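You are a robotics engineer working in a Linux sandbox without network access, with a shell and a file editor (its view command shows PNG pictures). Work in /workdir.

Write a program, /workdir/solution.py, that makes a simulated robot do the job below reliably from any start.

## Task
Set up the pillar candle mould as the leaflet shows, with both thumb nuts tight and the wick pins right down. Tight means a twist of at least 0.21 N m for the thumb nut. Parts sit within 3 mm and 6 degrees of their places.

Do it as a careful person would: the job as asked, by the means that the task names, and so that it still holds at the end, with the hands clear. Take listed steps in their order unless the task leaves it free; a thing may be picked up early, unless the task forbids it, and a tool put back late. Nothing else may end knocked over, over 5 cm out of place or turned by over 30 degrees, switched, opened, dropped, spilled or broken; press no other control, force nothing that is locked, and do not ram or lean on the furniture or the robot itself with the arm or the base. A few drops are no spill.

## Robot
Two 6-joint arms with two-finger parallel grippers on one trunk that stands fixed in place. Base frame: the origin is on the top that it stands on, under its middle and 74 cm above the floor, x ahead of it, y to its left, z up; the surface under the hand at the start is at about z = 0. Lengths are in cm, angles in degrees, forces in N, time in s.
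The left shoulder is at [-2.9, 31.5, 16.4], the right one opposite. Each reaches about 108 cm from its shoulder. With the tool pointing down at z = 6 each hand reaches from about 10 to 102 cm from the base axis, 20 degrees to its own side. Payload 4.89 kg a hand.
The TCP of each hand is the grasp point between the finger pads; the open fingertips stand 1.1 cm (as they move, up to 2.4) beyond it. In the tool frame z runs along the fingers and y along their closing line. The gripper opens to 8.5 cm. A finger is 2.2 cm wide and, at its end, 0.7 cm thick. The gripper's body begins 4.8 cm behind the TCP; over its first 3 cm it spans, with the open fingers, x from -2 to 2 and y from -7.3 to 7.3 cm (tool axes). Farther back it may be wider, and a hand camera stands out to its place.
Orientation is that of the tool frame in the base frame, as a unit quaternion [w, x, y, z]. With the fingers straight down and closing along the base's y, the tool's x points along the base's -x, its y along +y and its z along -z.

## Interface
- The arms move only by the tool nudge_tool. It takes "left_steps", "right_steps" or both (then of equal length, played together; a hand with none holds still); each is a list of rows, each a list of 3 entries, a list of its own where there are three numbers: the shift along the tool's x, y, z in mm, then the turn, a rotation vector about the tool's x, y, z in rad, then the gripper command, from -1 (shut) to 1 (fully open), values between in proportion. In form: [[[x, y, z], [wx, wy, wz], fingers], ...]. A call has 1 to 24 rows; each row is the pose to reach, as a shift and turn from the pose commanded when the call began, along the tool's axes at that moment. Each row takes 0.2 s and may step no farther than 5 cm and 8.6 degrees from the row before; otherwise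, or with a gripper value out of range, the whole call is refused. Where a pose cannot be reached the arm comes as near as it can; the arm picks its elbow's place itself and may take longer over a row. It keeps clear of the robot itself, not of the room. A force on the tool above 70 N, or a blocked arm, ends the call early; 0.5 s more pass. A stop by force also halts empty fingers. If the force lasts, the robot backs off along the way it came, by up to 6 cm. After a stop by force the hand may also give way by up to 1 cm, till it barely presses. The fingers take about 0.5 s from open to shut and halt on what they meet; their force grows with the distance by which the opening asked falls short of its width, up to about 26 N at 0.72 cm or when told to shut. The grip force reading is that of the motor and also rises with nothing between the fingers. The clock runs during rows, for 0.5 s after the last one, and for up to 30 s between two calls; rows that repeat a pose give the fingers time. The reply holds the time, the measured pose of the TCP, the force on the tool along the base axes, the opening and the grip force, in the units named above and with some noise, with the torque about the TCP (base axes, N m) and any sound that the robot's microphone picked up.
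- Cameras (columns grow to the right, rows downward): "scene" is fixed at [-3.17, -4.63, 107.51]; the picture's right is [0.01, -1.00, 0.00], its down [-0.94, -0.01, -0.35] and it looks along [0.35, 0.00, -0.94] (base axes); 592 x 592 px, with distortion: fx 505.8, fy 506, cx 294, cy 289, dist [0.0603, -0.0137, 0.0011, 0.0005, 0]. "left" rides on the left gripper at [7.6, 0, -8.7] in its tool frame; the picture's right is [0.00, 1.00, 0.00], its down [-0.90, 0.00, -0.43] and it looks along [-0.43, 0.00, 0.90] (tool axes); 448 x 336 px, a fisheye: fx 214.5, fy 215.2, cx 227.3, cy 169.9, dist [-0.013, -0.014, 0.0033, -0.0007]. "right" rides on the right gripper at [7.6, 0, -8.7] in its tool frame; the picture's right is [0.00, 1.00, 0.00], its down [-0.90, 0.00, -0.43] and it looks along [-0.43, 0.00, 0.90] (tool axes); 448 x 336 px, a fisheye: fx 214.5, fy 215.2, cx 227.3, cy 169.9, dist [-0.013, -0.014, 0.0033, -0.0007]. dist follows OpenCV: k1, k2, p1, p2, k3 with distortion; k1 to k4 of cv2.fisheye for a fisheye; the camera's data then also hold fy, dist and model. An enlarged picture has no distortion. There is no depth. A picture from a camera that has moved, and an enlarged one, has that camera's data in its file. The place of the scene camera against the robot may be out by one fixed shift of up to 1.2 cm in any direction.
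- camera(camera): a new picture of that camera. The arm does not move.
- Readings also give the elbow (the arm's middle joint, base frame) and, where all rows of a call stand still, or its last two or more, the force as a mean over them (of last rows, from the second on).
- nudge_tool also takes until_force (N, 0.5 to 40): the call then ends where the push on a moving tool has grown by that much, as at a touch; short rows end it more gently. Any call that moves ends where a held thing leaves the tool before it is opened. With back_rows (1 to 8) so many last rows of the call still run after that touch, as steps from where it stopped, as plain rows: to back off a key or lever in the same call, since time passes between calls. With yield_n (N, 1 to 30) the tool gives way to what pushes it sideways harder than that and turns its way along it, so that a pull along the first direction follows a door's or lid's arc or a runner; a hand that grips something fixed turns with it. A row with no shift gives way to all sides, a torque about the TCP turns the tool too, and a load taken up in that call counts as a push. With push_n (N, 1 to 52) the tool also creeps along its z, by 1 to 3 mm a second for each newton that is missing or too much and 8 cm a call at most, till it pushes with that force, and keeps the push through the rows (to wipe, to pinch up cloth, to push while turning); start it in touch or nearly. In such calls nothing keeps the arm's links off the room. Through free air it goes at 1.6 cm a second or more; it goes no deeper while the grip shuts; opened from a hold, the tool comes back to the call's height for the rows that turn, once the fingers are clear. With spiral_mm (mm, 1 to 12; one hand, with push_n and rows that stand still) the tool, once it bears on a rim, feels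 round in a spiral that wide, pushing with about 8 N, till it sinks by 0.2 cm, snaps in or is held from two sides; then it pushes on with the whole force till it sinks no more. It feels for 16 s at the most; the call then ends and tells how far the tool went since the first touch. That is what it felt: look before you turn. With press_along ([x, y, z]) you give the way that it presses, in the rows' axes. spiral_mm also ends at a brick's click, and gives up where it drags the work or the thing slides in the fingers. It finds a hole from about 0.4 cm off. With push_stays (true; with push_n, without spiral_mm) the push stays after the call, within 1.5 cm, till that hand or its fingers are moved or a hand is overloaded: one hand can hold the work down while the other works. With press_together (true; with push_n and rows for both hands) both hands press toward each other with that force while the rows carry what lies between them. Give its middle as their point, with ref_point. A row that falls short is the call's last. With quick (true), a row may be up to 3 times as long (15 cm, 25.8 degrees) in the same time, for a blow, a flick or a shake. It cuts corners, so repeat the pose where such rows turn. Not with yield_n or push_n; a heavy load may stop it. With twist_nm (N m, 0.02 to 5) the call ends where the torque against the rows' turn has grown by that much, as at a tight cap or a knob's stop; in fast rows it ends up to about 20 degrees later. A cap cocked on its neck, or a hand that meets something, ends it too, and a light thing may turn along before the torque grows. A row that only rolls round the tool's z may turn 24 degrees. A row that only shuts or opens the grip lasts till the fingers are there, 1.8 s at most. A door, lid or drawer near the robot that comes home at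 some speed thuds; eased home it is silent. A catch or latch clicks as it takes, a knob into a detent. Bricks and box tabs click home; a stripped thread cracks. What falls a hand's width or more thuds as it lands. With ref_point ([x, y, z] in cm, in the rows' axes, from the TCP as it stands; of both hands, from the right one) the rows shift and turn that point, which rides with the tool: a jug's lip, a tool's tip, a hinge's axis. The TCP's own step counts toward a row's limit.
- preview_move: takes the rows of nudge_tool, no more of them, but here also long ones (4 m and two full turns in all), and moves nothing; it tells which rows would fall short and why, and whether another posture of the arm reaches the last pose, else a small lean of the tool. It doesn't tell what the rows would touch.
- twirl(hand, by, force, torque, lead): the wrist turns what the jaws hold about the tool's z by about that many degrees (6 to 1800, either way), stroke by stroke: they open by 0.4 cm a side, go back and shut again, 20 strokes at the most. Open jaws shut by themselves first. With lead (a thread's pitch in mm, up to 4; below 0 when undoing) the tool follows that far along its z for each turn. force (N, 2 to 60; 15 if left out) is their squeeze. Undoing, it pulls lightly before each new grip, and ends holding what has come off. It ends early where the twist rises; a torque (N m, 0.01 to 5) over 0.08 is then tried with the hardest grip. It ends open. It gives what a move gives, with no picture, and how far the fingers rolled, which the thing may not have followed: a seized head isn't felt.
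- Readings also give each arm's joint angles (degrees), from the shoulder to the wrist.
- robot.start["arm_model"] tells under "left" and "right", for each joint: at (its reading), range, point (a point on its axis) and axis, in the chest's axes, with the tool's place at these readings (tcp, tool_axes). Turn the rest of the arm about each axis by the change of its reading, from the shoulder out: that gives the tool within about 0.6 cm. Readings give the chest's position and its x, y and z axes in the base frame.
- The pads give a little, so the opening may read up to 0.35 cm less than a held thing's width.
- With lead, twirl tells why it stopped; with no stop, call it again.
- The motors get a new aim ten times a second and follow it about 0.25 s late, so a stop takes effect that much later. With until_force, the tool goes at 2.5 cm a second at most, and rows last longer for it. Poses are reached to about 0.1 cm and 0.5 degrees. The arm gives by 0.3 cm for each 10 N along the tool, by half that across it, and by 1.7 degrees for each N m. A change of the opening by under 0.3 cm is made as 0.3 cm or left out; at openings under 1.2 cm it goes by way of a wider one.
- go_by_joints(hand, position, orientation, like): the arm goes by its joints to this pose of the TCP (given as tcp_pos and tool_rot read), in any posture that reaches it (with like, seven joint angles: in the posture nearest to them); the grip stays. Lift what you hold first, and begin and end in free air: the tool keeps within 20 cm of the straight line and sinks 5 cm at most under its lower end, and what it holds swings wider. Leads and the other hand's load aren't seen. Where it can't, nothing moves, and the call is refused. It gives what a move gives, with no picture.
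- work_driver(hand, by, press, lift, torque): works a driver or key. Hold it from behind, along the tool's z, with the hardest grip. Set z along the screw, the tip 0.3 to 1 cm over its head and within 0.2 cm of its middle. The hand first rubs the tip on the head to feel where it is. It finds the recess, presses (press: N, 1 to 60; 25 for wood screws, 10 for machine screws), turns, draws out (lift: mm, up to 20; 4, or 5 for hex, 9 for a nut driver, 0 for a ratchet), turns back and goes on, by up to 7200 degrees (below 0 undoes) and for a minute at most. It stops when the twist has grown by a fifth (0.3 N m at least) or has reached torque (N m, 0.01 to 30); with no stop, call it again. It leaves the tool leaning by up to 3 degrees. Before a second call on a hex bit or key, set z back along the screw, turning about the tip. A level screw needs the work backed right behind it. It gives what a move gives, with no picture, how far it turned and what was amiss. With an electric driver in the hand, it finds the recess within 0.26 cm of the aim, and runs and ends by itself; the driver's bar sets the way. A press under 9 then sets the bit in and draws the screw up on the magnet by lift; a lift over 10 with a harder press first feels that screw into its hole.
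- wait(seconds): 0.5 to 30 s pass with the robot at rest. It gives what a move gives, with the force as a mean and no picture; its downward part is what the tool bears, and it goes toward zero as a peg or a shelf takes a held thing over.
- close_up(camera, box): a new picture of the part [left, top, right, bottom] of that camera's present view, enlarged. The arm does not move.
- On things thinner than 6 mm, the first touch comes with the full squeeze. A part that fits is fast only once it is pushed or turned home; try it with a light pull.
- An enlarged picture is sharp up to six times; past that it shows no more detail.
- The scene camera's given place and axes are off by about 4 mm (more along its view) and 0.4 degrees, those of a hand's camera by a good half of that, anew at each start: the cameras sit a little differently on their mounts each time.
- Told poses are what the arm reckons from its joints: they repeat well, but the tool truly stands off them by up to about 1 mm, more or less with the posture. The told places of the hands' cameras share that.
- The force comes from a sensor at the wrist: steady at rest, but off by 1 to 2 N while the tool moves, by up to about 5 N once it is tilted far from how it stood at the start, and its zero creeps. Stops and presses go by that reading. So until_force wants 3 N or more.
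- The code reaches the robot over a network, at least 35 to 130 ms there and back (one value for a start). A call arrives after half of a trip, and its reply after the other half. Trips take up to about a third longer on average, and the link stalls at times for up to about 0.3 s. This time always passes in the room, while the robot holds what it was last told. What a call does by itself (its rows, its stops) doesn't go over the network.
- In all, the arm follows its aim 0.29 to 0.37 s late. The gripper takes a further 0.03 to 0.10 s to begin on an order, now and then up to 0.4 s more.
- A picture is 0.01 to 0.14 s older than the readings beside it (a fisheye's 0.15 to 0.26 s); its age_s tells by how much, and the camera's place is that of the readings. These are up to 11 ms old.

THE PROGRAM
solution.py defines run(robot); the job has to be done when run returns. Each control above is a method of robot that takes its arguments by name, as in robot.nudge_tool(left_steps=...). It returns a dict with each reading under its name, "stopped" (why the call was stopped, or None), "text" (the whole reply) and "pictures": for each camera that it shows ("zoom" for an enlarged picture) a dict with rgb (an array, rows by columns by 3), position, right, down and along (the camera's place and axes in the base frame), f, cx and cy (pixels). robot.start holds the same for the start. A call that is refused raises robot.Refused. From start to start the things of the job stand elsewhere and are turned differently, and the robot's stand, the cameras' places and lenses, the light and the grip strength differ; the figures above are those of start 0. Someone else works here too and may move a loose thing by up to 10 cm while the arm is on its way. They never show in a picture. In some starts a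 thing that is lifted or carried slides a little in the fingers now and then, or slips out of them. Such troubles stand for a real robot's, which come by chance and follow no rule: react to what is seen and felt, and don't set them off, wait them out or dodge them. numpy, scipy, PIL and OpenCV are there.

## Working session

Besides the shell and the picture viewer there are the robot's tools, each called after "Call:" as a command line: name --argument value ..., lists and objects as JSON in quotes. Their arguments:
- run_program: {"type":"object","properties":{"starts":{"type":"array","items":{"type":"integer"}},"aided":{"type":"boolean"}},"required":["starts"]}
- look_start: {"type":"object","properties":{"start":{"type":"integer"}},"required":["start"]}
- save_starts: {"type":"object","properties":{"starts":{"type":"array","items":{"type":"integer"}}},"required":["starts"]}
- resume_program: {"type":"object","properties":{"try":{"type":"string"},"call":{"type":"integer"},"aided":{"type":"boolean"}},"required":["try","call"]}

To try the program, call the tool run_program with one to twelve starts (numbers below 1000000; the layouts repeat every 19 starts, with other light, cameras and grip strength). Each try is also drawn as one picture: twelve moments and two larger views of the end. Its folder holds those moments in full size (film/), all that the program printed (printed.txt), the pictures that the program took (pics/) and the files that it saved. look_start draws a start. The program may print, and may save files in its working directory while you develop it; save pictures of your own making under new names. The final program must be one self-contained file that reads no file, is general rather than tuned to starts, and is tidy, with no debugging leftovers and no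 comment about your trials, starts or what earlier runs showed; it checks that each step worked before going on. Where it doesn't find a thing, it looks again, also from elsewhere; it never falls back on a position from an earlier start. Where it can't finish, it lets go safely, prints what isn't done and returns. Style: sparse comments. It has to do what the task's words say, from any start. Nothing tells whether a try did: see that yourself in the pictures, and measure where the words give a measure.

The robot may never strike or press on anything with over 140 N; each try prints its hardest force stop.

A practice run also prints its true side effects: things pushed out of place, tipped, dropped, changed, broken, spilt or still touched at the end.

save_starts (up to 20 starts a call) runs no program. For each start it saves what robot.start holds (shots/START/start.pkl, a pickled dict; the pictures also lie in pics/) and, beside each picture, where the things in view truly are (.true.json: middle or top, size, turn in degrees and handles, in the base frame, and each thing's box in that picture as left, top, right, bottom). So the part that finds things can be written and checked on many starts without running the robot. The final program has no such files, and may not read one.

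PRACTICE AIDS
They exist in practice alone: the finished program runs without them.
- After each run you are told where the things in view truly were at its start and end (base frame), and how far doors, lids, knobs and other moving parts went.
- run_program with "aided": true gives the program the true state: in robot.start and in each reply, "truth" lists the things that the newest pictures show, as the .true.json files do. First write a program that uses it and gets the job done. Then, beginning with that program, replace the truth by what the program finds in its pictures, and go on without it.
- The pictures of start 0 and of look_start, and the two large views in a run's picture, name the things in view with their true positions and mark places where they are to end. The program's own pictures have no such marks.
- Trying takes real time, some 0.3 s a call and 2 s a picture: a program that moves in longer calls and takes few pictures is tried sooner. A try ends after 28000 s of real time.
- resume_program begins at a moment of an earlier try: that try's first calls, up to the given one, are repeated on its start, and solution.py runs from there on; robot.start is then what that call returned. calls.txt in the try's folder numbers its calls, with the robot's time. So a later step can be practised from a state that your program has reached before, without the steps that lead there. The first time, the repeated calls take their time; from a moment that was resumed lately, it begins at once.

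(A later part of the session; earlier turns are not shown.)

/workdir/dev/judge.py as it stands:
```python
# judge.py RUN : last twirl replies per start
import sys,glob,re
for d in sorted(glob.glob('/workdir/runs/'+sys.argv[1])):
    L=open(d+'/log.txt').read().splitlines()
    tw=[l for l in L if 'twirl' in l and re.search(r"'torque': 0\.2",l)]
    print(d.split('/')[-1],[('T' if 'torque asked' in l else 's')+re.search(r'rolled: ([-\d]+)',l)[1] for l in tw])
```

Call:
run_program --starts '[200,201,202,203,204,205,206,207,208,209]' --aided false

```text
start 200: the program ran to its end; ended at 1384 s after 1154 calls; force stops 0; side effects: none; picture: runs/023_start200/film.png
truly, at the start (base frame, cm): mould base middle [30.3, 2.8, 6.2], turned -159.0 degrees; round seal middle [18.3, 34.5, 2.3], turned -170.0 degrees; round mould tube middle [14.4, 23.7, 4.3], turned 57.0 degrees; wick pin middle [25.6, -28.3, 7.2], turned -93.0 degrees; hexagonal seal middle [35.2, 22.9, 2.1], turned 172.0 degrees; hexagonal mould tube middle [38.6, 36.0, 5.7], turned -97.0 degrees; wick pin middle [31.6, -28.7, 7.2], turned -93.0 degrees; square seal middle [42.1, 29.5, 2.3], turned -94.0 degrees; square mould tube middle [32.8, 54.8, 2.2], turned 166.0 degrees; wick pin middle [37.6, -29.0, 7.2], turned -93.0 degrees; clamp bar middle [30.5, -13.1, 3.0], turned -3.0 degrees; thumb nut middle [23.1, -20.7, 2.2], turned 87.0 degrees; thumb nut middle [33.1, -21.3, 2.2], turned 87.0 degrees; mould leaflet middle [56.9, 3.6, 13.3], turned -88.0 degrees; napkin middle [30.8, -46.8, 1.6], its own corners [[28.5, -51.1, 0.1], [23.0, -45.7, 0.4], [26.9, -35.3, 2.9], [40.5, -53.1, 0.1]], 34% lying open; clamp board middle [30.1, -21.1, 2.5], turned -93.0 degrees
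truly, at the end (base frame, cm): mould base middle [30.3, 2.6, 6.2], turned -158.0 degrees; round seal middle [36.4, 5.0, 2.1], turned 2.0 degrees; round mould tube middle [36.4, 5.0, 5.9], turned 47.0 degrees; wick pin middle [30.3, 2.5, 7.1], turned -21.0 degrees; hexagonal seal middle [30.3, 2.5, 2.1], turned -159.0 degrees; hexagonal mould tube middle [30.3, 2.5, 5.9], turned -159.0 degrees; wick pin middle [36.4, 5.0, 7.1], turned -52.0 degrees; square seal middle [24.1, 0.1, 2.1], turned -159.0 degrees; square mould tube middle [24.1, 0.1, 5.9], turned -69.0 degrees; wick pin middle [24.2, 0.1, 7.1], turned -53.0 degrees; clamp bar middle [30.3, 2.6, 10.6], turned 22.0 degrees; thumb nut middle [41.1, 6.8, 11.8], turned 51.0 degrees; thumb nut middle [19.5, -1.7, 11.8], turned 179.0 degrees; napkin middle [30.8, -46.8, 1.6], its own corners [[28.5, -51.1, 0.1], [23.0, -45.7, 0.4], [26.9, -35.3, 2.9], [40.5, -53.1, 0.1]], 34% lying open; purple t-shirt middle [59.4, 47.5, 3.9], its own corners (two of the hem, then the upper outer ends) [[51.4, 48.0, 0.6], [59.0, 49.8, 0.5], [61.1, 37.7, 0.5], [53.4, 54.8, 0.7]], the middle of its top edge [68.6, 42.3, 0.5], 17% lying open; laundry basket middle [58.6, 46.5, 4.5], turned -90.0 degrees
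placing the square tube: the square tube isn't where it was
The mould is set up.

start 201: the program ran to its end; ended at 1285 s after 1000 calls; force stops 0; side effects: none; picture: runs/023_start201/film.png
truly, at the start (base frame, cm): mould base middle [32.2, -2.3, 6.2], turned -96.0 degrees; round seal middle [22.1, 18.8, 2.3], turned -84.0 degrees; round mould tube middle [18.1, 30.7, 4.3], turned 15.0 degrees; wick pin middle [31.7, -39.9, 7.2], turned -90.0 degrees; hexagonal seal middle [34.7, 17.4, 2.3], turned -62.0 degrees; hexagonal mould tube middle [36.2, 25.4, 5.7], turned 63.0 degrees; wick pin middle [37.7, -39.9, 7.2], turned -90.0 degrees; square seal middle [42.0, 12.7, 2.0], turned 83.0 degrees; square mould tube middle [46.8, 26.9, 5.7], turned -126.0 degrees; wick pin middle [43.7, -39.9, 7.2], turned -90.0 degrees; clamp bar middle [35.8, -24.5, 3.0], turned 0.0 degrees; thumb nut middle [27.3, -33.3, 2.2], turned 123.0 degrees; thumb nut middle [38.8, -32.5, 2.2], turned 90.0 degrees; mould leaflet middle [62.0, -7.7, 13.3], turned -91.0 degrees; napkin middle [35.9, -56.8, 1.6], its own corners [[33.5, -61.1, 0.1], [28.0, -55.7, 0.4], [31.8, -45.6, 2.8], [45.5, -63.1, 0.1]], 34% lying open; clamp board middle [35.8, -32.5, 2.5], turned -90.0 degrees
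truly, at the end (base frame, cm): mould base middle [31.9, -2.4, 6.2], turned -96.0 degrees; round seal middle [32.6, 4.2, 2.1], turned -109.0 degrees; round mould tube middle [32.6, 4.2, 5.9], turned -70.0 degrees; wick pin middle [32.0, -2.4, 7.1], turned -16.0 degrees; hexagonal seal middle [31.9, -2.4, 2.1], turned -36.0 degrees; hexagonal mould tube middle [31.9, -2.4, 5.9], turned 24.0 degrees; wick pin middle [31.1, -8.9, 7.1], turned -43.0 degrees; square seal middle [31.2, -8.9, 2.1], turned 84.0 degrees; square mould tube middle [31.1, -8.8, 5.9], turned 174.0 degrees; wick pin middle [32.7, 4.2, 7.1], turned -33.0 degrees; clamp bar middle [31.9, -2.4, 10.6], turned 83.0 degrees; thumb nut middle [33.2, 9.2, 11.8], turned 79.0 degrees; thumb nut middle [30.6, -13.9, 11.8], turned 152.0 degrees; clamp board middle [35.8, -32.5, 2.5], turned -90.0 degrees; purple t-shirt middle [64.5, 37.5, 3.9], its own corners (two of the hem, then the upper outer ends) [[56.4, 38.0, 0.6], [64.0, 39.8, 0.5], [66.1, 27.7, 0.5], [58.4, 44.8, 0.7]], the middle of its top edge [73.6, 32.3, 0.5], 17% lying open; napkin middle [35.9, -56.8, 1.6], its own corners [[33.5, -61.1, 0.1], [28.0, -55.7, 0.4], [31.8, -45.6, 2.8], [45.5, -63.1, 0.1]], 34% lying open
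The mould is set up.

start 202: the program ran to its end; ended at 1311 s after 1096 calls; force stops 0; side effects: none; picture: runs/023_start202/film.png
truly, at the start (base frame, cm): mould base middle [35.4, 1.5, 6.2], turned 154.0 degrees; round seal middle [17.4, 27.4, 0.9], turned -37.0 degrees; round mould tube middle [23.3, 39.4, 5.7], turned 173.0 degrees; wick pin middle [31.3, -32.8, 7.2], turned -87.0 degrees; hexagonal seal middle [38.3, 21.8, 2.3], turned 77.0 degrees; hexagonal mould tube middle [34.6, 35.6, 5.7], turned -123.0 degrees; wick pin middle [37.3, -32.5, 7.2], turned -87.0 degrees; square seal middle [46.1, 28.6, 2.3], turned 26.0 degrees; square mould tube middle [47.5, 49.1, 2.2], turned 113.0 degrees; wick pin middle [43.3, -32.1, 7.2], turned -87.0 degrees; clamp bar middle [34.5, -17.2, 3.0], turned 3.0 degrees; thumb nut middle [28.0, -25.6, 2.2], turned 93.0 degrees; thumb nut middle [37.9, -25.0, 2.2], turned 93.0 degrees; mould leaflet middle [62.0, 4.2, 13.3], turned -90.0 degrees; napkin middle [35.8, -51.8, 1.6], its own corners [[33.5, -56.1, 0.1], [28.0, -50.7, 0.4], [31.9, -40.3, 2.9], [45.5, -58.1, 0.1]], 34% lying open; clamp board middle [35.0, -25.2, 2.5], turned -87.0 degrees
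truly, at the end (base frame, cm): mould base middle [35.2, 1.2, 6.2], turned 154.0 degrees; round seal middle [41.2, -1.7, 2.1], turned -162.0 degrees; round mould tube middle [41.2, -1.7, 5.9], turned 92.0 degrees; wick pin middle [35.2, 1.2, 7.1], turned -32.0 degrees; hexagonal seal middle [35.2, 1.2, 2.1], turned 34.0 degrees; hexagonal mould tube middle [35.2, 1.3, 5.9], turned -146.0 degrees; wick pin middle [41.1, -1.7, 7.1], turned -46.0 degrees; square seal middle [29.4, 4.2, 2.1], turned -27.0 degrees; square mould tube middle [29.4, 4.2, 5.9], turned 153.0 degrees; wick pin middle [29.3, 4.2, 7.1], turned -32.0 degrees; clamp bar middle [35.2, 1.3, 10.6], turned -26.0 degrees; thumb nut middle [24.8, 6.4, 11.8], turned 136.0 degrees; thumb nut middle [45.6, -3.9, 11.8], turned 125.0 degrees; napkin middle [35.8, -51.8, 1.6], its own corners [[33.5, -56.1, 0.1], [28.0, -50.7, 0.4], [31.9, -40.3, 2.9], [45.5, -58.1, 0.1]], 34% lying open; purple t-shirt middle [64.4, 42.5, 3.9], its own corners (two of the hem, then the upper outer ends) [[56.4, 43.0, 0.6], [64.0, 44.8, 0.5], [66.1, 32.7, 0.5], [58.4, 49.8, 0.7]], the middle of its top edge [73.6, 37.3, 0.5], 17% lying open; clamp board middle [35.0, -25.2, 2.5], turned -87.0 degrees
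The mould is set up.

start 203: the program ran to its end; ended at 1224 s after 1026 calls; force stops 0; side effects: none; picture: runs/023_start203/film.png
truly, at the start (base frame, cm): mould base middle [33.7, -1.1, 6.2], turned 8.0 degrees; round seal middle [17.9, 15.9, 0.9], turned -18.0 degrees; round mould tube middle [20.4, 29.6, 5.7], turned 29.0 degrees; wick pin middle [30.4, -37.0, 7.2], turned -89.0 degrees; hexagonal seal middle [34.9, 16.9, 2.3], turned -87.0 degrees; hexagonal mould tube middle [38.8, 30.3, 5.7], turned -4.0 degrees; wick pin middle [36.4, -36.9, 7.2], turned -89.0 degrees; square seal middle [46.0, 29.1, 2.3], turned -67.0 degrees; square mould tube middle [45.5, 12.5, 5.7], turned -169.0 degrees; wick pin middle [42.4, -36.9, 7.2], turned -89.0 degrees; clamp bar middle [34.4, -21.5, 3.0], turned 1.0 degrees; thumb nut middle [25.0, -33.4, 2.2], turned 39.0 degrees; thumb nut middle [37.4, -29.5, 2.2], turned 91.0 degrees; napkin middle [35.9, -56.8, 1.6], its own corners [[33.5, -61.1, 0.1], [28.0, -55.7, 0.4], [31.9, -45.3, 2.9], [45.5, -63.1, 0.1]], 34% lying open; clamp board middle [34.4, -29.5, 2.5], turned -89.0 degrees; mould leaflet middle [61.3, -7.3, 13.3], turned -93.0 degrees
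truly, at the end (base frame, cm): mould base middle [33.7, -1.3, 6.2], turned 8.0 degrees; round seal middle [27.1, -2.3, 2.1], turned -27.0 degrees; round mould tube middle [27.1, -2.3, 5.9], turned -32.0 degrees; wick pin middle [27.2, -2.3, 7.1], turned -28.0 degrees; hexagonal seal middle [33.7, -1.4, 2.1], turned -112.0 degrees; hexagonal mould tube middle [33.7, -1.4, 5.9], turned -51.0 degrees; wick pin middle [40.2, -0.3, 7.1], turned -38.0 degrees; square seal middle [40.2, -0.4, 2.1], turned 98.0 degrees; square mould tube middle [40.2, -0.4, 5.9], turned -172.0 degrees; wick pin middle [33.7, -1.3, 7.1], turned -37.0 degrees; clamp bar middle [33.7, -1.3, 10.6], turned 8.0 degrees; thumb nut middle [45.2, 0.4, 11.8], turned -112.0 degrees; thumb nut middle [22.2, -3.0, 11.8], turned 128.0 degrees; clamp board middle [34.4, -29.5, 2.5], turned -89.0 degrees; purple t-shirt middle [64.5, 37.5, 3.9], its own corners (two of the hem, then the upper outer ends) [[56.4, 38.0, 0.6], [64.0, 39.8, 0.5], [66.1, 27.7, 0.5], [58.4, 44.8, 0.7]], the middle of its top edge [73.6, 32.3, 0.5], 17% lying open; napkin middle [35.9, -56.8, 1.6], its own corners [[33.5, -61.1, 0.1], [28.0, -55.7, 0.4], [31.9, -45.3, 2.9], [45.5, -63.1, 0.1]], 34% lying open
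placing the hexagonal tube: the hexagonal tube isn't where it was
The mould is set up.

start 204: the program ran to its end; ended at 1372 s after 1199 calls; force stops 0; side effects: none; picture: runs/023_start204/film.png
truly, at the start (base frame, cm): mould base middle [31.0, -4.1, 6.2], turned -167.0 degrees; round seal middle [19.7, 20.4, 1.6], turned -101.0 degrees; round mould tube middle [16.6, 29.9, 2.5], turned -89.0 degrees; wick pin middle [30.4, -36.2, 7.2], turned -89.0 degrees; hexagonal seal middle [47.7, 28.3, 2.3], turned -88.0 degrees; hexagonal mould tube middle [32.4, 20.7, 5.7], turned 141.0 degrees; wick pin middle [36.4, -36.1, 7.2], turned -89.0 degrees; square seal middle [42.0, 21.3, 2.3], turned 102.0 degrees; square mould tube middle [35.3, 44.4, 2.2], turned 159.0 degrees; wick pin middle [42.4, -36.1, 7.2], turned -89.0 degrees; clamp bar middle [34.3, -20.7, 3.0], turned 1.0 degrees; thumb nut middle [27.4, -28.8, 2.2], turned 91.0 degrees; thumb nut middle [37.4, -28.7, 2.2], turned 91.0 degrees; mould leaflet middle [61.7, -4.0, 13.3], turned -88.0 degrees; napkin middle [35.9, -56.8, 1.6], its own corners [[33.5, -61.1, 0.1], [28.0, -55.7, 0.4], [31.9, -45.3, 2.9], [45.5, -63.1, 0.1]], 34% lying open; clamp board middle [34.4, -28.7, 2.5], turned -89.0 degrees
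truly, at the end (base frame, cm): mould base middle [31.0, -4.3, 6.2], turned -167.0 degrees; round seal middle [37.4, -2.7, 2.1], turned 180.0 degrees; round mould tube middle [37.4, -2.7, 5.9], turned -69.0 degrees; wick pin middle [37.3, -2.7, 7.1], turned -43.0 degrees; hexagonal seal middle [31.0, -4.3, 2.1], turned -107.0 degrees; hexagonal mould tube middle [31.0, -4.2, 5.9], turned 133.0 degrees; wick pin middle [30.9, -4.3, 7.1], turned -31.0 degrees; square seal middle [24.6, -5.8, 2.1], turned 103.0 degrees; square mould tube middle [24.6, -5.8, 5.9], turned -167.0 degrees; wick pin middle [24.5, -5.8, 7.1], turned -35.0 degrees; clamp bar middle [30.9, -4.3, 10.6], turned 13.0 degrees; thumb nut middle [19.7, -6.9, 11.8], turned 143.0 degrees; thumb nut middle [42.3, -1.6, 11.8], turned 134.0 degrees; clamp board middle [34.4, -28.7, 2.5], turned -89.0 degrees; purple t-shirt middle [64.5, 37.5, 3.9], its own corners (two of the hem, then the upper outer ends) [[56.4, 38.0, 0.6], [64.0, 39.8, 0.5], [66.1, 27.7, 0.5], [58.4, 44.8, 0.7]], the middle of its top edge [73.6, 32.3, 0.5], 17% lying open; napkin middle [35.9, -56.8, 1.6], its own corners [[33.5, -61.1, 0.1], [28.0, -55.7, 0.4], [31.9, -45.3, 2.9], [45.5, -63.1, 0.1]], 34% lying open
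placing the round tube: the hands can't get at the round tube
The mould is set up.

start 205: the program ran to its end; ended at 1604 s after 1478 calls; force stops 0; side effects: none; picture: runs/023_start205/film.png
truly, at the start (base frame, cm): mould base middle [37.0, -4.0, 6.2], turned 116.0 degrees; round seal middle [25.8, 24.6, 2.3], turned -149.0 degrees; round mould tube middle [16.1, 31.1, 2.5], turned -72.0 degrees; wick pin middle [30.4, -39.6, 7.2], turned -90.0 degrees; hexagonal seal middle [37.6, 16.4, 2.3], turned 28.0 degrees; hexagonal mould tube middle [35.7, 30.7, 5.7], turned -89.0 degrees; wick pin middle [36.4, -39.6, 7.2], turned -90.0 degrees; square seal middle [45.8, 36.1, 2.3], turned -13.0 degrees; square mould tube middle [42.2, 28.6, 5.7], turned -1.0 degrees; wick pin middle [42.4, -39.6, 7.2], turned -90.0 degrees; clamp bar middle [34.6, -24.1, 3.0], turned 0.0 degrees; thumb nut middle [27.5, -32.1, 2.2], turned 90.0 degrees; thumb nut middle [37.5, -32.2, 2.2], turned 90.0 degrees; napkin middle [35.9, -56.8, 1.6], its own corners [[33.5, -61.1, 0.1], [28.0, -55.7, 0.4], [31.9, -45.3, 2.9], [45.5, -63.1, 0.1]], 34% lying open; mould leaflet middle [62.8, -2.6, 13.3], turned -90.0 degrees; clamp board middle [34.5, -32.1, 2.5], turned -90.0 degrees
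truly, at the end (base frame, cm): mould base middle [36.7, -4.2, 6.2], turned 115.0 degrees; round seal middle [39.5, -10.1, 2.1], turned -164.0 degrees; round mould tube middle [39.5, -10.1, 5.9], turned 98.0 degrees; wick pin middle [39.5, -10.2, 7.1], turned -44.0 degrees; hexagonal seal middle [36.7, -4.2, 2.1], turned -5.0 degrees; hexagonal mould tube middle [36.7, -4.2, 5.9], turned 175.0 degrees; wick pin middle [33.9, 1.8, 7.1], turned -32.0 degrees; square seal middle [33.9, 1.8, 2.1], turned -65.0 degrees; square mould tube middle [33.8, 1.8, 5.9], turned -65.0 degrees; wick pin middle [36.8, -4.2, 7.1], turned -43.0 degrees; clamp bar middle [36.8, -4.2, 10.6], turned 115.0 degrees; thumb nut middle [31.8, 6.3, 11.8], turned 173.0 degrees; thumb nut middle [41.6, -14.7, 11.8], turned 116.0 degrees; clamp board middle [34.5, -32.2, 2.5], turned -90.0 degrees; purple t-shirt middle [64.5, 37.5, 3.9], its own corners (two of the hem, then the upper outer ends) [[56.4, 38.0, 0.6], [64.0, 39.8, 0.5], [66.1, 27.7, 0.5], [58.4, 44.8, 0.7]], the middle of its top edge [73.6, 32.3, 0.5], 17% lying open; napkin middle [35.9, -56.8, 1.6], its own corners [[33.5, -61.1, 0.1], [28.0, -55.7, 0.4], [31.9, -45.3, 2.9], [45.5, -63.1, 0.1]], 34% lying open
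placing the square seal: the square seal is not in the hand
placing the round tube: the round tube isn't where it was
placing the round tube: the round tube is not in the hand
placing the round tube: the round tube is not in the hand
placing the hexagonal tube: the hexagonal tube is not in the hand
placing the hexagonal tube: the hexagonal tube is not in the hand
The mould is set up.

start 206: the program ran to its end; ended at 1351 s after 1030 calls; force stops 0; side effects: none; picture: runs/023_start206/film.png
truly, at the start (base frame, cm): mould base middle [25.2, 1.9, 6.2], turned 3.0 degrees; round seal middle [16.3, 31.6, 2.1], turned 56.0 degrees; round mould tube middle [15.2, 53.7, 2.5], turned 21.0 degrees; wick pin middle [26.7, -29.9, 7.2], turned -90.0 degrees; hexagonal seal middle [38.9, 22.4, 1.9], turned 41.0 degrees; hexagonal mould tube middle [30.2, 47.4, 5.7], turned -2.0 degrees; wick pin middle [32.7, -29.9, 7.2], turned -90.0 degrees; square seal middle [39.8, 29.5, 2.3], turned -90.0 degrees; square mould tube middle [27.9, 26.0, 5.7], turned 95.0 degrees; wick pin middle [38.7, -29.9, 7.2], turned -90.0 degrees; clamp bar middle [30.8, -14.5, 3.0], turned 0.0 degrees; thumb nut middle [22.1, -26.3, 2.2], turned 69.0 degrees; thumb nut middle [33.8, -22.5, 2.2], turned 90.0 degrees; mould leaflet middle [57.9, 4.6, 13.3], turned -88.0 degrees; napkin middle [30.8, -46.8, 1.6], its own corners [[28.5, -51.1, 0.1], [23.0, -45.7, 0.4], [26.8, -35.6, 2.8], [40.5, -53.1, 0.1]], 34% lying open; clamp board middle [30.8, -22.5, 2.5], turned -90.0 degrees
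truly, at the end (base frame, cm): mould base middle [25.2, 1.7, 6.2], turned 3.0 degrees; round seal middle [18.7, 1.3, 2.1], turned 76.0 degrees; round mould tube middle [18.6, 1.3, 5.9], turned 171.0 degrees; wick pin middle [25.2, 1.7, 7.1], turned -5.0 degrees; hexagonal seal middle [25.2, 1.7, 2.1], turned 3.0 degrees; hexagonal mould tube middle [25.2, 1.7, 5.9], turned -56.0 degrees; wick pin middle [18.6, 1.3, 7.1], turned -36.0 degrees; square seal middle [31.8, 2.1, 2.1], turned 94.0 degrees; square mould tube middle [31.7, 2.1, 5.9], turned 94.0 degrees; wick pin middle [31.8, 2.1, 7.1], turned -44.0 degrees; clamp bar middle [25.2, 1.7, 10.6], turned 3.0 degrees; thumb nut middle [36.8, 2.4, 11.8], turned -13.0 degrees; thumb nut middle [13.6, 1.0, 11.8], turned 153.0 degrees; napkin middle [30.8, -46.8, 1.6], its own corners [[28.5, -51.1, 0.1], [23.0, -45.7, 0.4], [26.8, -35.6, 2.8], [40.5, -53.1, 0.1]], 34% lying open; purple t-shirt middle [59.4, 47.5, 3.9], its own corners (two of the hem, then the upper outer ends) [[51.4, 48.0, 0.6], [59.0, 49.8, 0.5], [61.1, 37.7, 0.5], [53.4, 54.8, 0.7]], the middle of its top edge [68.6, 42.3, 0.5], 17% lying open; laundry basket middle [58.6, 46.5, 4.5], turned -90.0 degrees
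The mould is set up.

start 207: the program ran to its end; ended at 1260 s after 1045 calls; force stops 0; side effects: none; picture: runs/023_start207/film.png
truly, at the start (base frame, cm): mould base middle [29.2, -3.6, 6.2], turned -170.0 degrees; round seal middle [22.8, 18.5, 2.3], turned 146.0 degrees; round mould tube middle [29.1, 31.3, 5.7], turned -3.0 degrees; wick pin middle [31.7, -44.9, 7.2], turned -90.0 degrees; hexagonal seal middle [46.5, 9.4, 2.3], turned 12.0 degrees; hexagonal mould tube middle [47.3, 23.3, 5.7], turned -136.0 degrees; wick pin middle [37.7, -44.9, 7.2], turned -90.0 degrees; square seal middle [43.1, 33.2, 2.1], turned 46.0 degrees; square mould tube middle [34.2, 13.0, 5.7], turned 149.0 degrees; wick pin middle [43.7, -44.9, 7.2], turned -90.0 degrees; clamp bar middle [35.8, -29.5, 3.0], turned 0.0 degrees; thumb nut middle [28.8, -37.5, 2.2], turned 90.0 degrees; thumb nut middle [38.8, -37.5, 2.2], turned 90.0 degrees; mould leaflet middle [62.3, -7.0, 13.3], turned -89.0 degrees; napkin middle [35.9, -61.8, 1.6], its own corners [[33.5, -66.1, 0.1], [28.0, -60.7, 0.4], [31.8, -50.6, 2.8], [45.5, -68.1, 0.1]], 34% lying open; tube board middle [35.8, 20.5, 0.7], turned -90.0 degrees
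truly, at the end (base frame, cm): mould base middle [29.1, -3.8, 6.2], turned -170.0 degrees; round seal middle [35.6, -2.7, 2.1], turned 135.0 degrees; round mould tube middle [35.6, -2.7, 5.9], turned -31.0 degrees; wick pin middle [35.6, -2.7, 7.1], turned -10.0 degrees; hexagonal seal middle [29.1, -3.8, 2.1], turned 10.0 degrees; hexagonal mould tube middle [29.1, -3.8, 5.9], turned -170.0 degrees; wick pin middle [22.6, -4.9, 7.1], turned -13.0 degrees; square seal middle [22.6, -5.0, 2.1], turned 10.0 degrees; square mould tube middle [22.6, -5.0, 5.9], turned -170.0 degrees; wick pin middle [29.1, -3.8, 7.1], turned -39.0 degrees; clamp bar middle [29.1, -3.8, 10.6], turned 10.0 degrees; thumb nut middle [17.7, -5.8, 11.8], turned 128.0 degrees; thumb nut middle [40.5, -1.8, 11.8], turned 128.0 degrees; clamp board middle [35.8, -37.5, 2.5], turned -90.0 degrees; purple t-shirt middle [64.5, 32.5, 3.9], its own corners (two of the hem, then the upper outer ends) [[56.4, 33.0, 0.6], [64.0, 34.8, 0.5], [66.1, 22.7, 0.5], [58.4, 39.8, 0.7]], the middle of its top edge [73.6, 27.3, 0.5], 17% lying open; laundry basket middle [63.6, 31.5, 4.5], turned -90.0 degrees
placing the square seal: the square seal is not in the hand
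placing the round tube: the round tube isn't where it was
The mould is set up.

start 208: the program ran to its end; ended at 1455 s after 1249 calls; force stops 0; side effects: none; picture: runs/023_start208/film.png
truly, at the start (base frame, cm): mould base middle [34.3, 4.1, 6.2], turned -176.0 degrees; round seal middle [17.9, 25.3, 0.9], turned -83.0 degrees; round mould tube middle [27.3, 34.0, 5.7], turned -175.0 degrees; wick pin middle [30.7, -37.7, 7.2], turned -80.0 degrees; hexagonal seal middle [31.1, 15.3, 2.3], turned -29.0 degrees; hexagonal mould tube middle [39.5, 24.6, 5.7], turned -161.0 degrees; wick pin middle [36.6, -36.6, 7.2], turned -80.0 degrees; square seal middle [39.5, 16.0, 2.3], turned -155.0 degrees; square mould tube middle [44.7, 37.4, 5.7], turned -67.0 degrees; wick pin middle [42.5, -35.5, 7.2], turned -80.0 degrees; clamp bar middle [32.0, -21.7, 3.0], turned 10.0 degrees; thumb nut middle [26.5, -30.8, 2.2], turned 100.0 degrees; thumb nut middle [36.4, -29.0, 2.2], turned 100.0 degrees; napkin middle [35.9, -56.8, 1.6], its own corners [[33.5, -61.1, 0.1], [28.0, -55.7, 0.4], [31.9, -45.3, 2.9], [45.5, -63.1, 0.1]], 34% lying open; clamp board middle [33.4, -29.6, 2.5], turned -80.0 degrees; mould leaflet middle [62.9, -1.2, 13.3], turned -91.0 degrees
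truly, at the end (base frame, cm): mould base middle [34.3, 4.0, 6.2], turned -176.0 degrees; round seal middle [40.9, 4.5, 2.1], turned -168.0 degrees; round mould tube middle [40.9, 4.5, 5.9], turned 107.0 degrees; wick pin middle [40.9, 4.5, 7.1], turned -3.0 degrees; hexagonal seal middle [34.3, 4.0, 2.1], turned -56.0 degrees; hexagonal mould tube middle [34.3, 4.0, 5.9], turned 124.0 degrees; wick pin middle [27.7, 3.6, 7.1], turned -8.0 degrees; square seal middle [27.7, 3.5, 2.1], turned -86.0 degrees; square mould tube middle [27.8, 3.5, 5.9], turned -86.0 degrees; wick pin middle [34.4, 4.0, 7.1], turned -30.0 degrees; clamp bar middle [34.3, 4.0, 10.6], turned 4.0 degrees; thumb nut middle [22.7, 3.2, 11.8], turned 113.0 degrees; thumb nut middle [45.9, 4.8, 11.8], turned 124.0 degrees; clamp board middle [33.4, -29.6, 2.5], turned -80.0 degrees; purple t-shirt middle [64.5, 37.5, 3.9], its own corners (two of the hem, then the upper outer ends) [[56.4, 38.0, 0.6], [64.0, 39.8, 0.5], [66.1, 27.7, 0.5], [58.4, 44.8, 0.7]], the middle of its top edge [73.6, 32.3, 0.5], 17% lying open; napkin middle [35.9, -56.8, 1.6], its own corners [[33.5, -61.1, 0.1], [28.0, -55.7, 0.4], [31.9, -45.3, 2.9], [45.5, -63.1, 0.1]], 34% lying open
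placing the hexagonal tube: the hexagonal tube is not in the hand
placing the square tube: the square tube isn't where it was
placing the clamp bar: the clamp bar is not in the hand
The mould is set up.

start 209: the program ran to its end; ended at 1195 s after 935 calls; force stops 0; side effects: none; picture: runs/023_start209/film.png
truly, at the start (base frame, cm): mould base middle [33.0, -1.2, 6.2], turned 141.0 degrees; round seal middle [24.1, 29.5, 2.3], turned 164.0 degrees; round mould tube middle [18.4, 17.1, 4.3], turned 43.0 degrees; wick pin middle [31.7, -34.9, 7.2], turned -90.0 degrees; hexagonal seal middle [47.6, 40.6, 2.3], turned 97.0 degrees; hexagonal mould tube middle [35.7, 32.2, 5.7], turned 149.0 degrees; wick pin middle [37.7, -34.9, 7.2], turned -90.0 degrees; square seal middle [46.3, 31.3, 2.3], turned -116.0 degrees; square mould tube middle [36.2, 41.0, 5.7], turned 164.0 degrees; wick pin middle [43.7, -34.9, 7.2], turned -90.0 degrees; clamp bar middle [35.8, -19.5, 3.0], turned 0.0 degrees; thumb nut middle [26.5, -30.4, 2.2], turned 149.0 degrees; thumb nut middle [38.8, -27.5, 2.2], turned 90.0 degrees; mould leaflet middle [62.2, -1.9, 13.3], turned -91.0 degrees; napkin middle [35.8, -51.8, 1.6], its own corners [[33.5, -56.1, 0.1], [28.0, -50.7, 0.4], [31.8, -40.6, 2.8], [45.5, -58.1, 0.1]], 34% lying open; clamp board middle [35.8, -27.5, 2.5], turned -90.0 degrees
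truly, at the end (base frame, cm): mould base middle [32.9, -1.4, 6.2], turned 141.0 degrees; round seal middle [38.0, -5.6, 2.1], turned 47.0 degrees; round mould tube middle [38.0, -5.6, 5.9], turned 43.0 degrees; wick pin middle [38.1, -5.6, 7.1], turned -43.0 degrees; hexagonal seal middle [32.9, -1.4, 2.1], turned 21.0 degrees; hexagonal mould tube middle [32.8, -1.4, 5.9], turned 81.0 degrees; wick pin middle [27.8, 2.8, 7.1], turned -21.0 degrees; square seal middle [27.8, 2.8, 2.1], turned -129.0 degrees; square mould tube middle [27.8, 2.8, 5.9], turned 141.0 degrees; wick pin middle [32.9, -1.3, 7.1], turned -33.0 degrees; clamp bar middle [32.9, -1.4, 10.6], turned -39.0 degrees; thumb nut middle [23.9, 6.0, 11.8], turned -129.0 degrees; thumb nut middle [41.8, -8.7, 11.8], turned 110.0 degrees; napkin middle [35.8, -51.8, 1.6], its own corners [[33.5, -56.1, 0.1], [28.0, -50.7, 0.4], [31.8, -40.6, 2.8], [45.5, -58.1, 0.1]], 34% lying open; clamp board middle [35.8, -27.5, 2.5], turned -90.0 degrees; purple t-shirt middle [64.4, 42.5, 3.9], its own corners (two of the hem, then the upper outer ends) [[56.4, 43.0, 0.6], [64.0, 44.8, 0.5], [66.1, 32.7, 0.5], [58.4, 49.8, 0.7]], the middle of its top edge [73.6, 37.3, 0.5], 17% lying open
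The mould is set up.
```

```bash
cd /workdir; python3 dev/judge.py '023_*'; grep -h twirl runs/023_start200/log.txt | cut -c1-330 | tail -12; echo; grep -h "sound" runs/023_*/log.txt | cut -c1-160 | head -40
```

```text
023_start200 ['T178', 'T655', 'T419']
023_start201 ['T430', 'T527', 'T0']
023_start202 ['T174', 'T0', 'T6']
023_start203 ['T169', 'T26', 'T31']
023_start204 ['T199', 'T0', 'T1']
023_start205 ['T171', 'T0', 'T0']
023_start206 ['T177', 'T233', 'T138']
023_start207 ['T169', 'T0', 'T332']
023_start208 ['T156', 'T77', 'T0']
023_start209 ['T177', 'T145', 'T30']
[812 768s]     twirl {'hand': 'right', 'by': 1080.0, 'torque': 0.15, 'lead': np.float64(1.0)} ->  | fingers rolled: 1050.0 strokes: 7  [19.52, -1.62, 14.12] [0.2, -0.3, 0.3] 4.11
[813 829s]     twirl {'hand': 'right', 'by': 1080.0, 'torque': 0.15, 'lead': np.float64(1.0)} ->  | fingers rolled: 900.0 strokes: 6  [19.54, -1.67, 13.97] [0.0, -0.1, 0.2] 4.11
[833 908s]     twirl {'hand': 'right', 'by': 891.0, 'torque': 0.15, 'lead': np.float64(1.0)} ->  | fingers rolled: 891.0 strokes: 7  [41.04, 6.91, 14.07] [0.0, 0.5, -0.1] 4.11
[834 960s]     twirl {'hand': 'right', 'by': 891.0, 'torque': 0.15, 'lead': np.float64(1.0)} ->  | fingers rolled: 890.0 strokes: 6  [41.13, 6.92, 13.94] [0.1, -0.1, 0.3] 4.11
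[835 1005s]     twirl {'hand': 'right', 'by': 891.0, 'torque': 0.15, 'lead': np.float64(1.0)} -> the twist at the wrist rose to the torque asked for | fingers rolled: 409.0 strokes: 5 stopped: the twist at the wrist rose to the torque asked for  [41.14, 6.92, 13.8] [0.4, 0.1, -0.2] 4.16
[855 1045s]     twirl {'hand': 'right', 'by': 891.0, 'torque': 0.29, 'lead': np.float64(1.0)} -> the twist at the wrist rose to the torque asked for | fingers rolled: 178.0 strokes: 4 stopped: the twist at the wrist rose to the torque asked for  [19.52, -1.67, 13.81] [0.7, 0.2, 0.4] 4.11
[875 1116s]     twirl {'hand': 'right', 'by': 891.0, 'torque': 0.29, 'lead': np.float64(1.0)} -> the twist at the wrist rose to the torque asked for | fingers rolled: 655.0 strokes: 6 stopped: the twist at the wrist rose to the torque asked for  [41.12, 6.83, 13.53] [0.4, 0.4, -0.1] 4.11
[895 1191s]     twirl {'hand': 'right', 'by': 891.0, 'torque': 0.29, 'lead': np.float64(1.0)} -> the twist at the wrist rose to the torque asked for | fingers rolled: 419.0 strokes: 8 stopped: the twist at the wrist rose to the torque asked for  [19.52, -1.74, 13.62] [0.5, 0.6, 0.2] 4.05

[866 743s] !! sound ['heard: thud']
[421 388s] !! sound ['heard: thud']
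```

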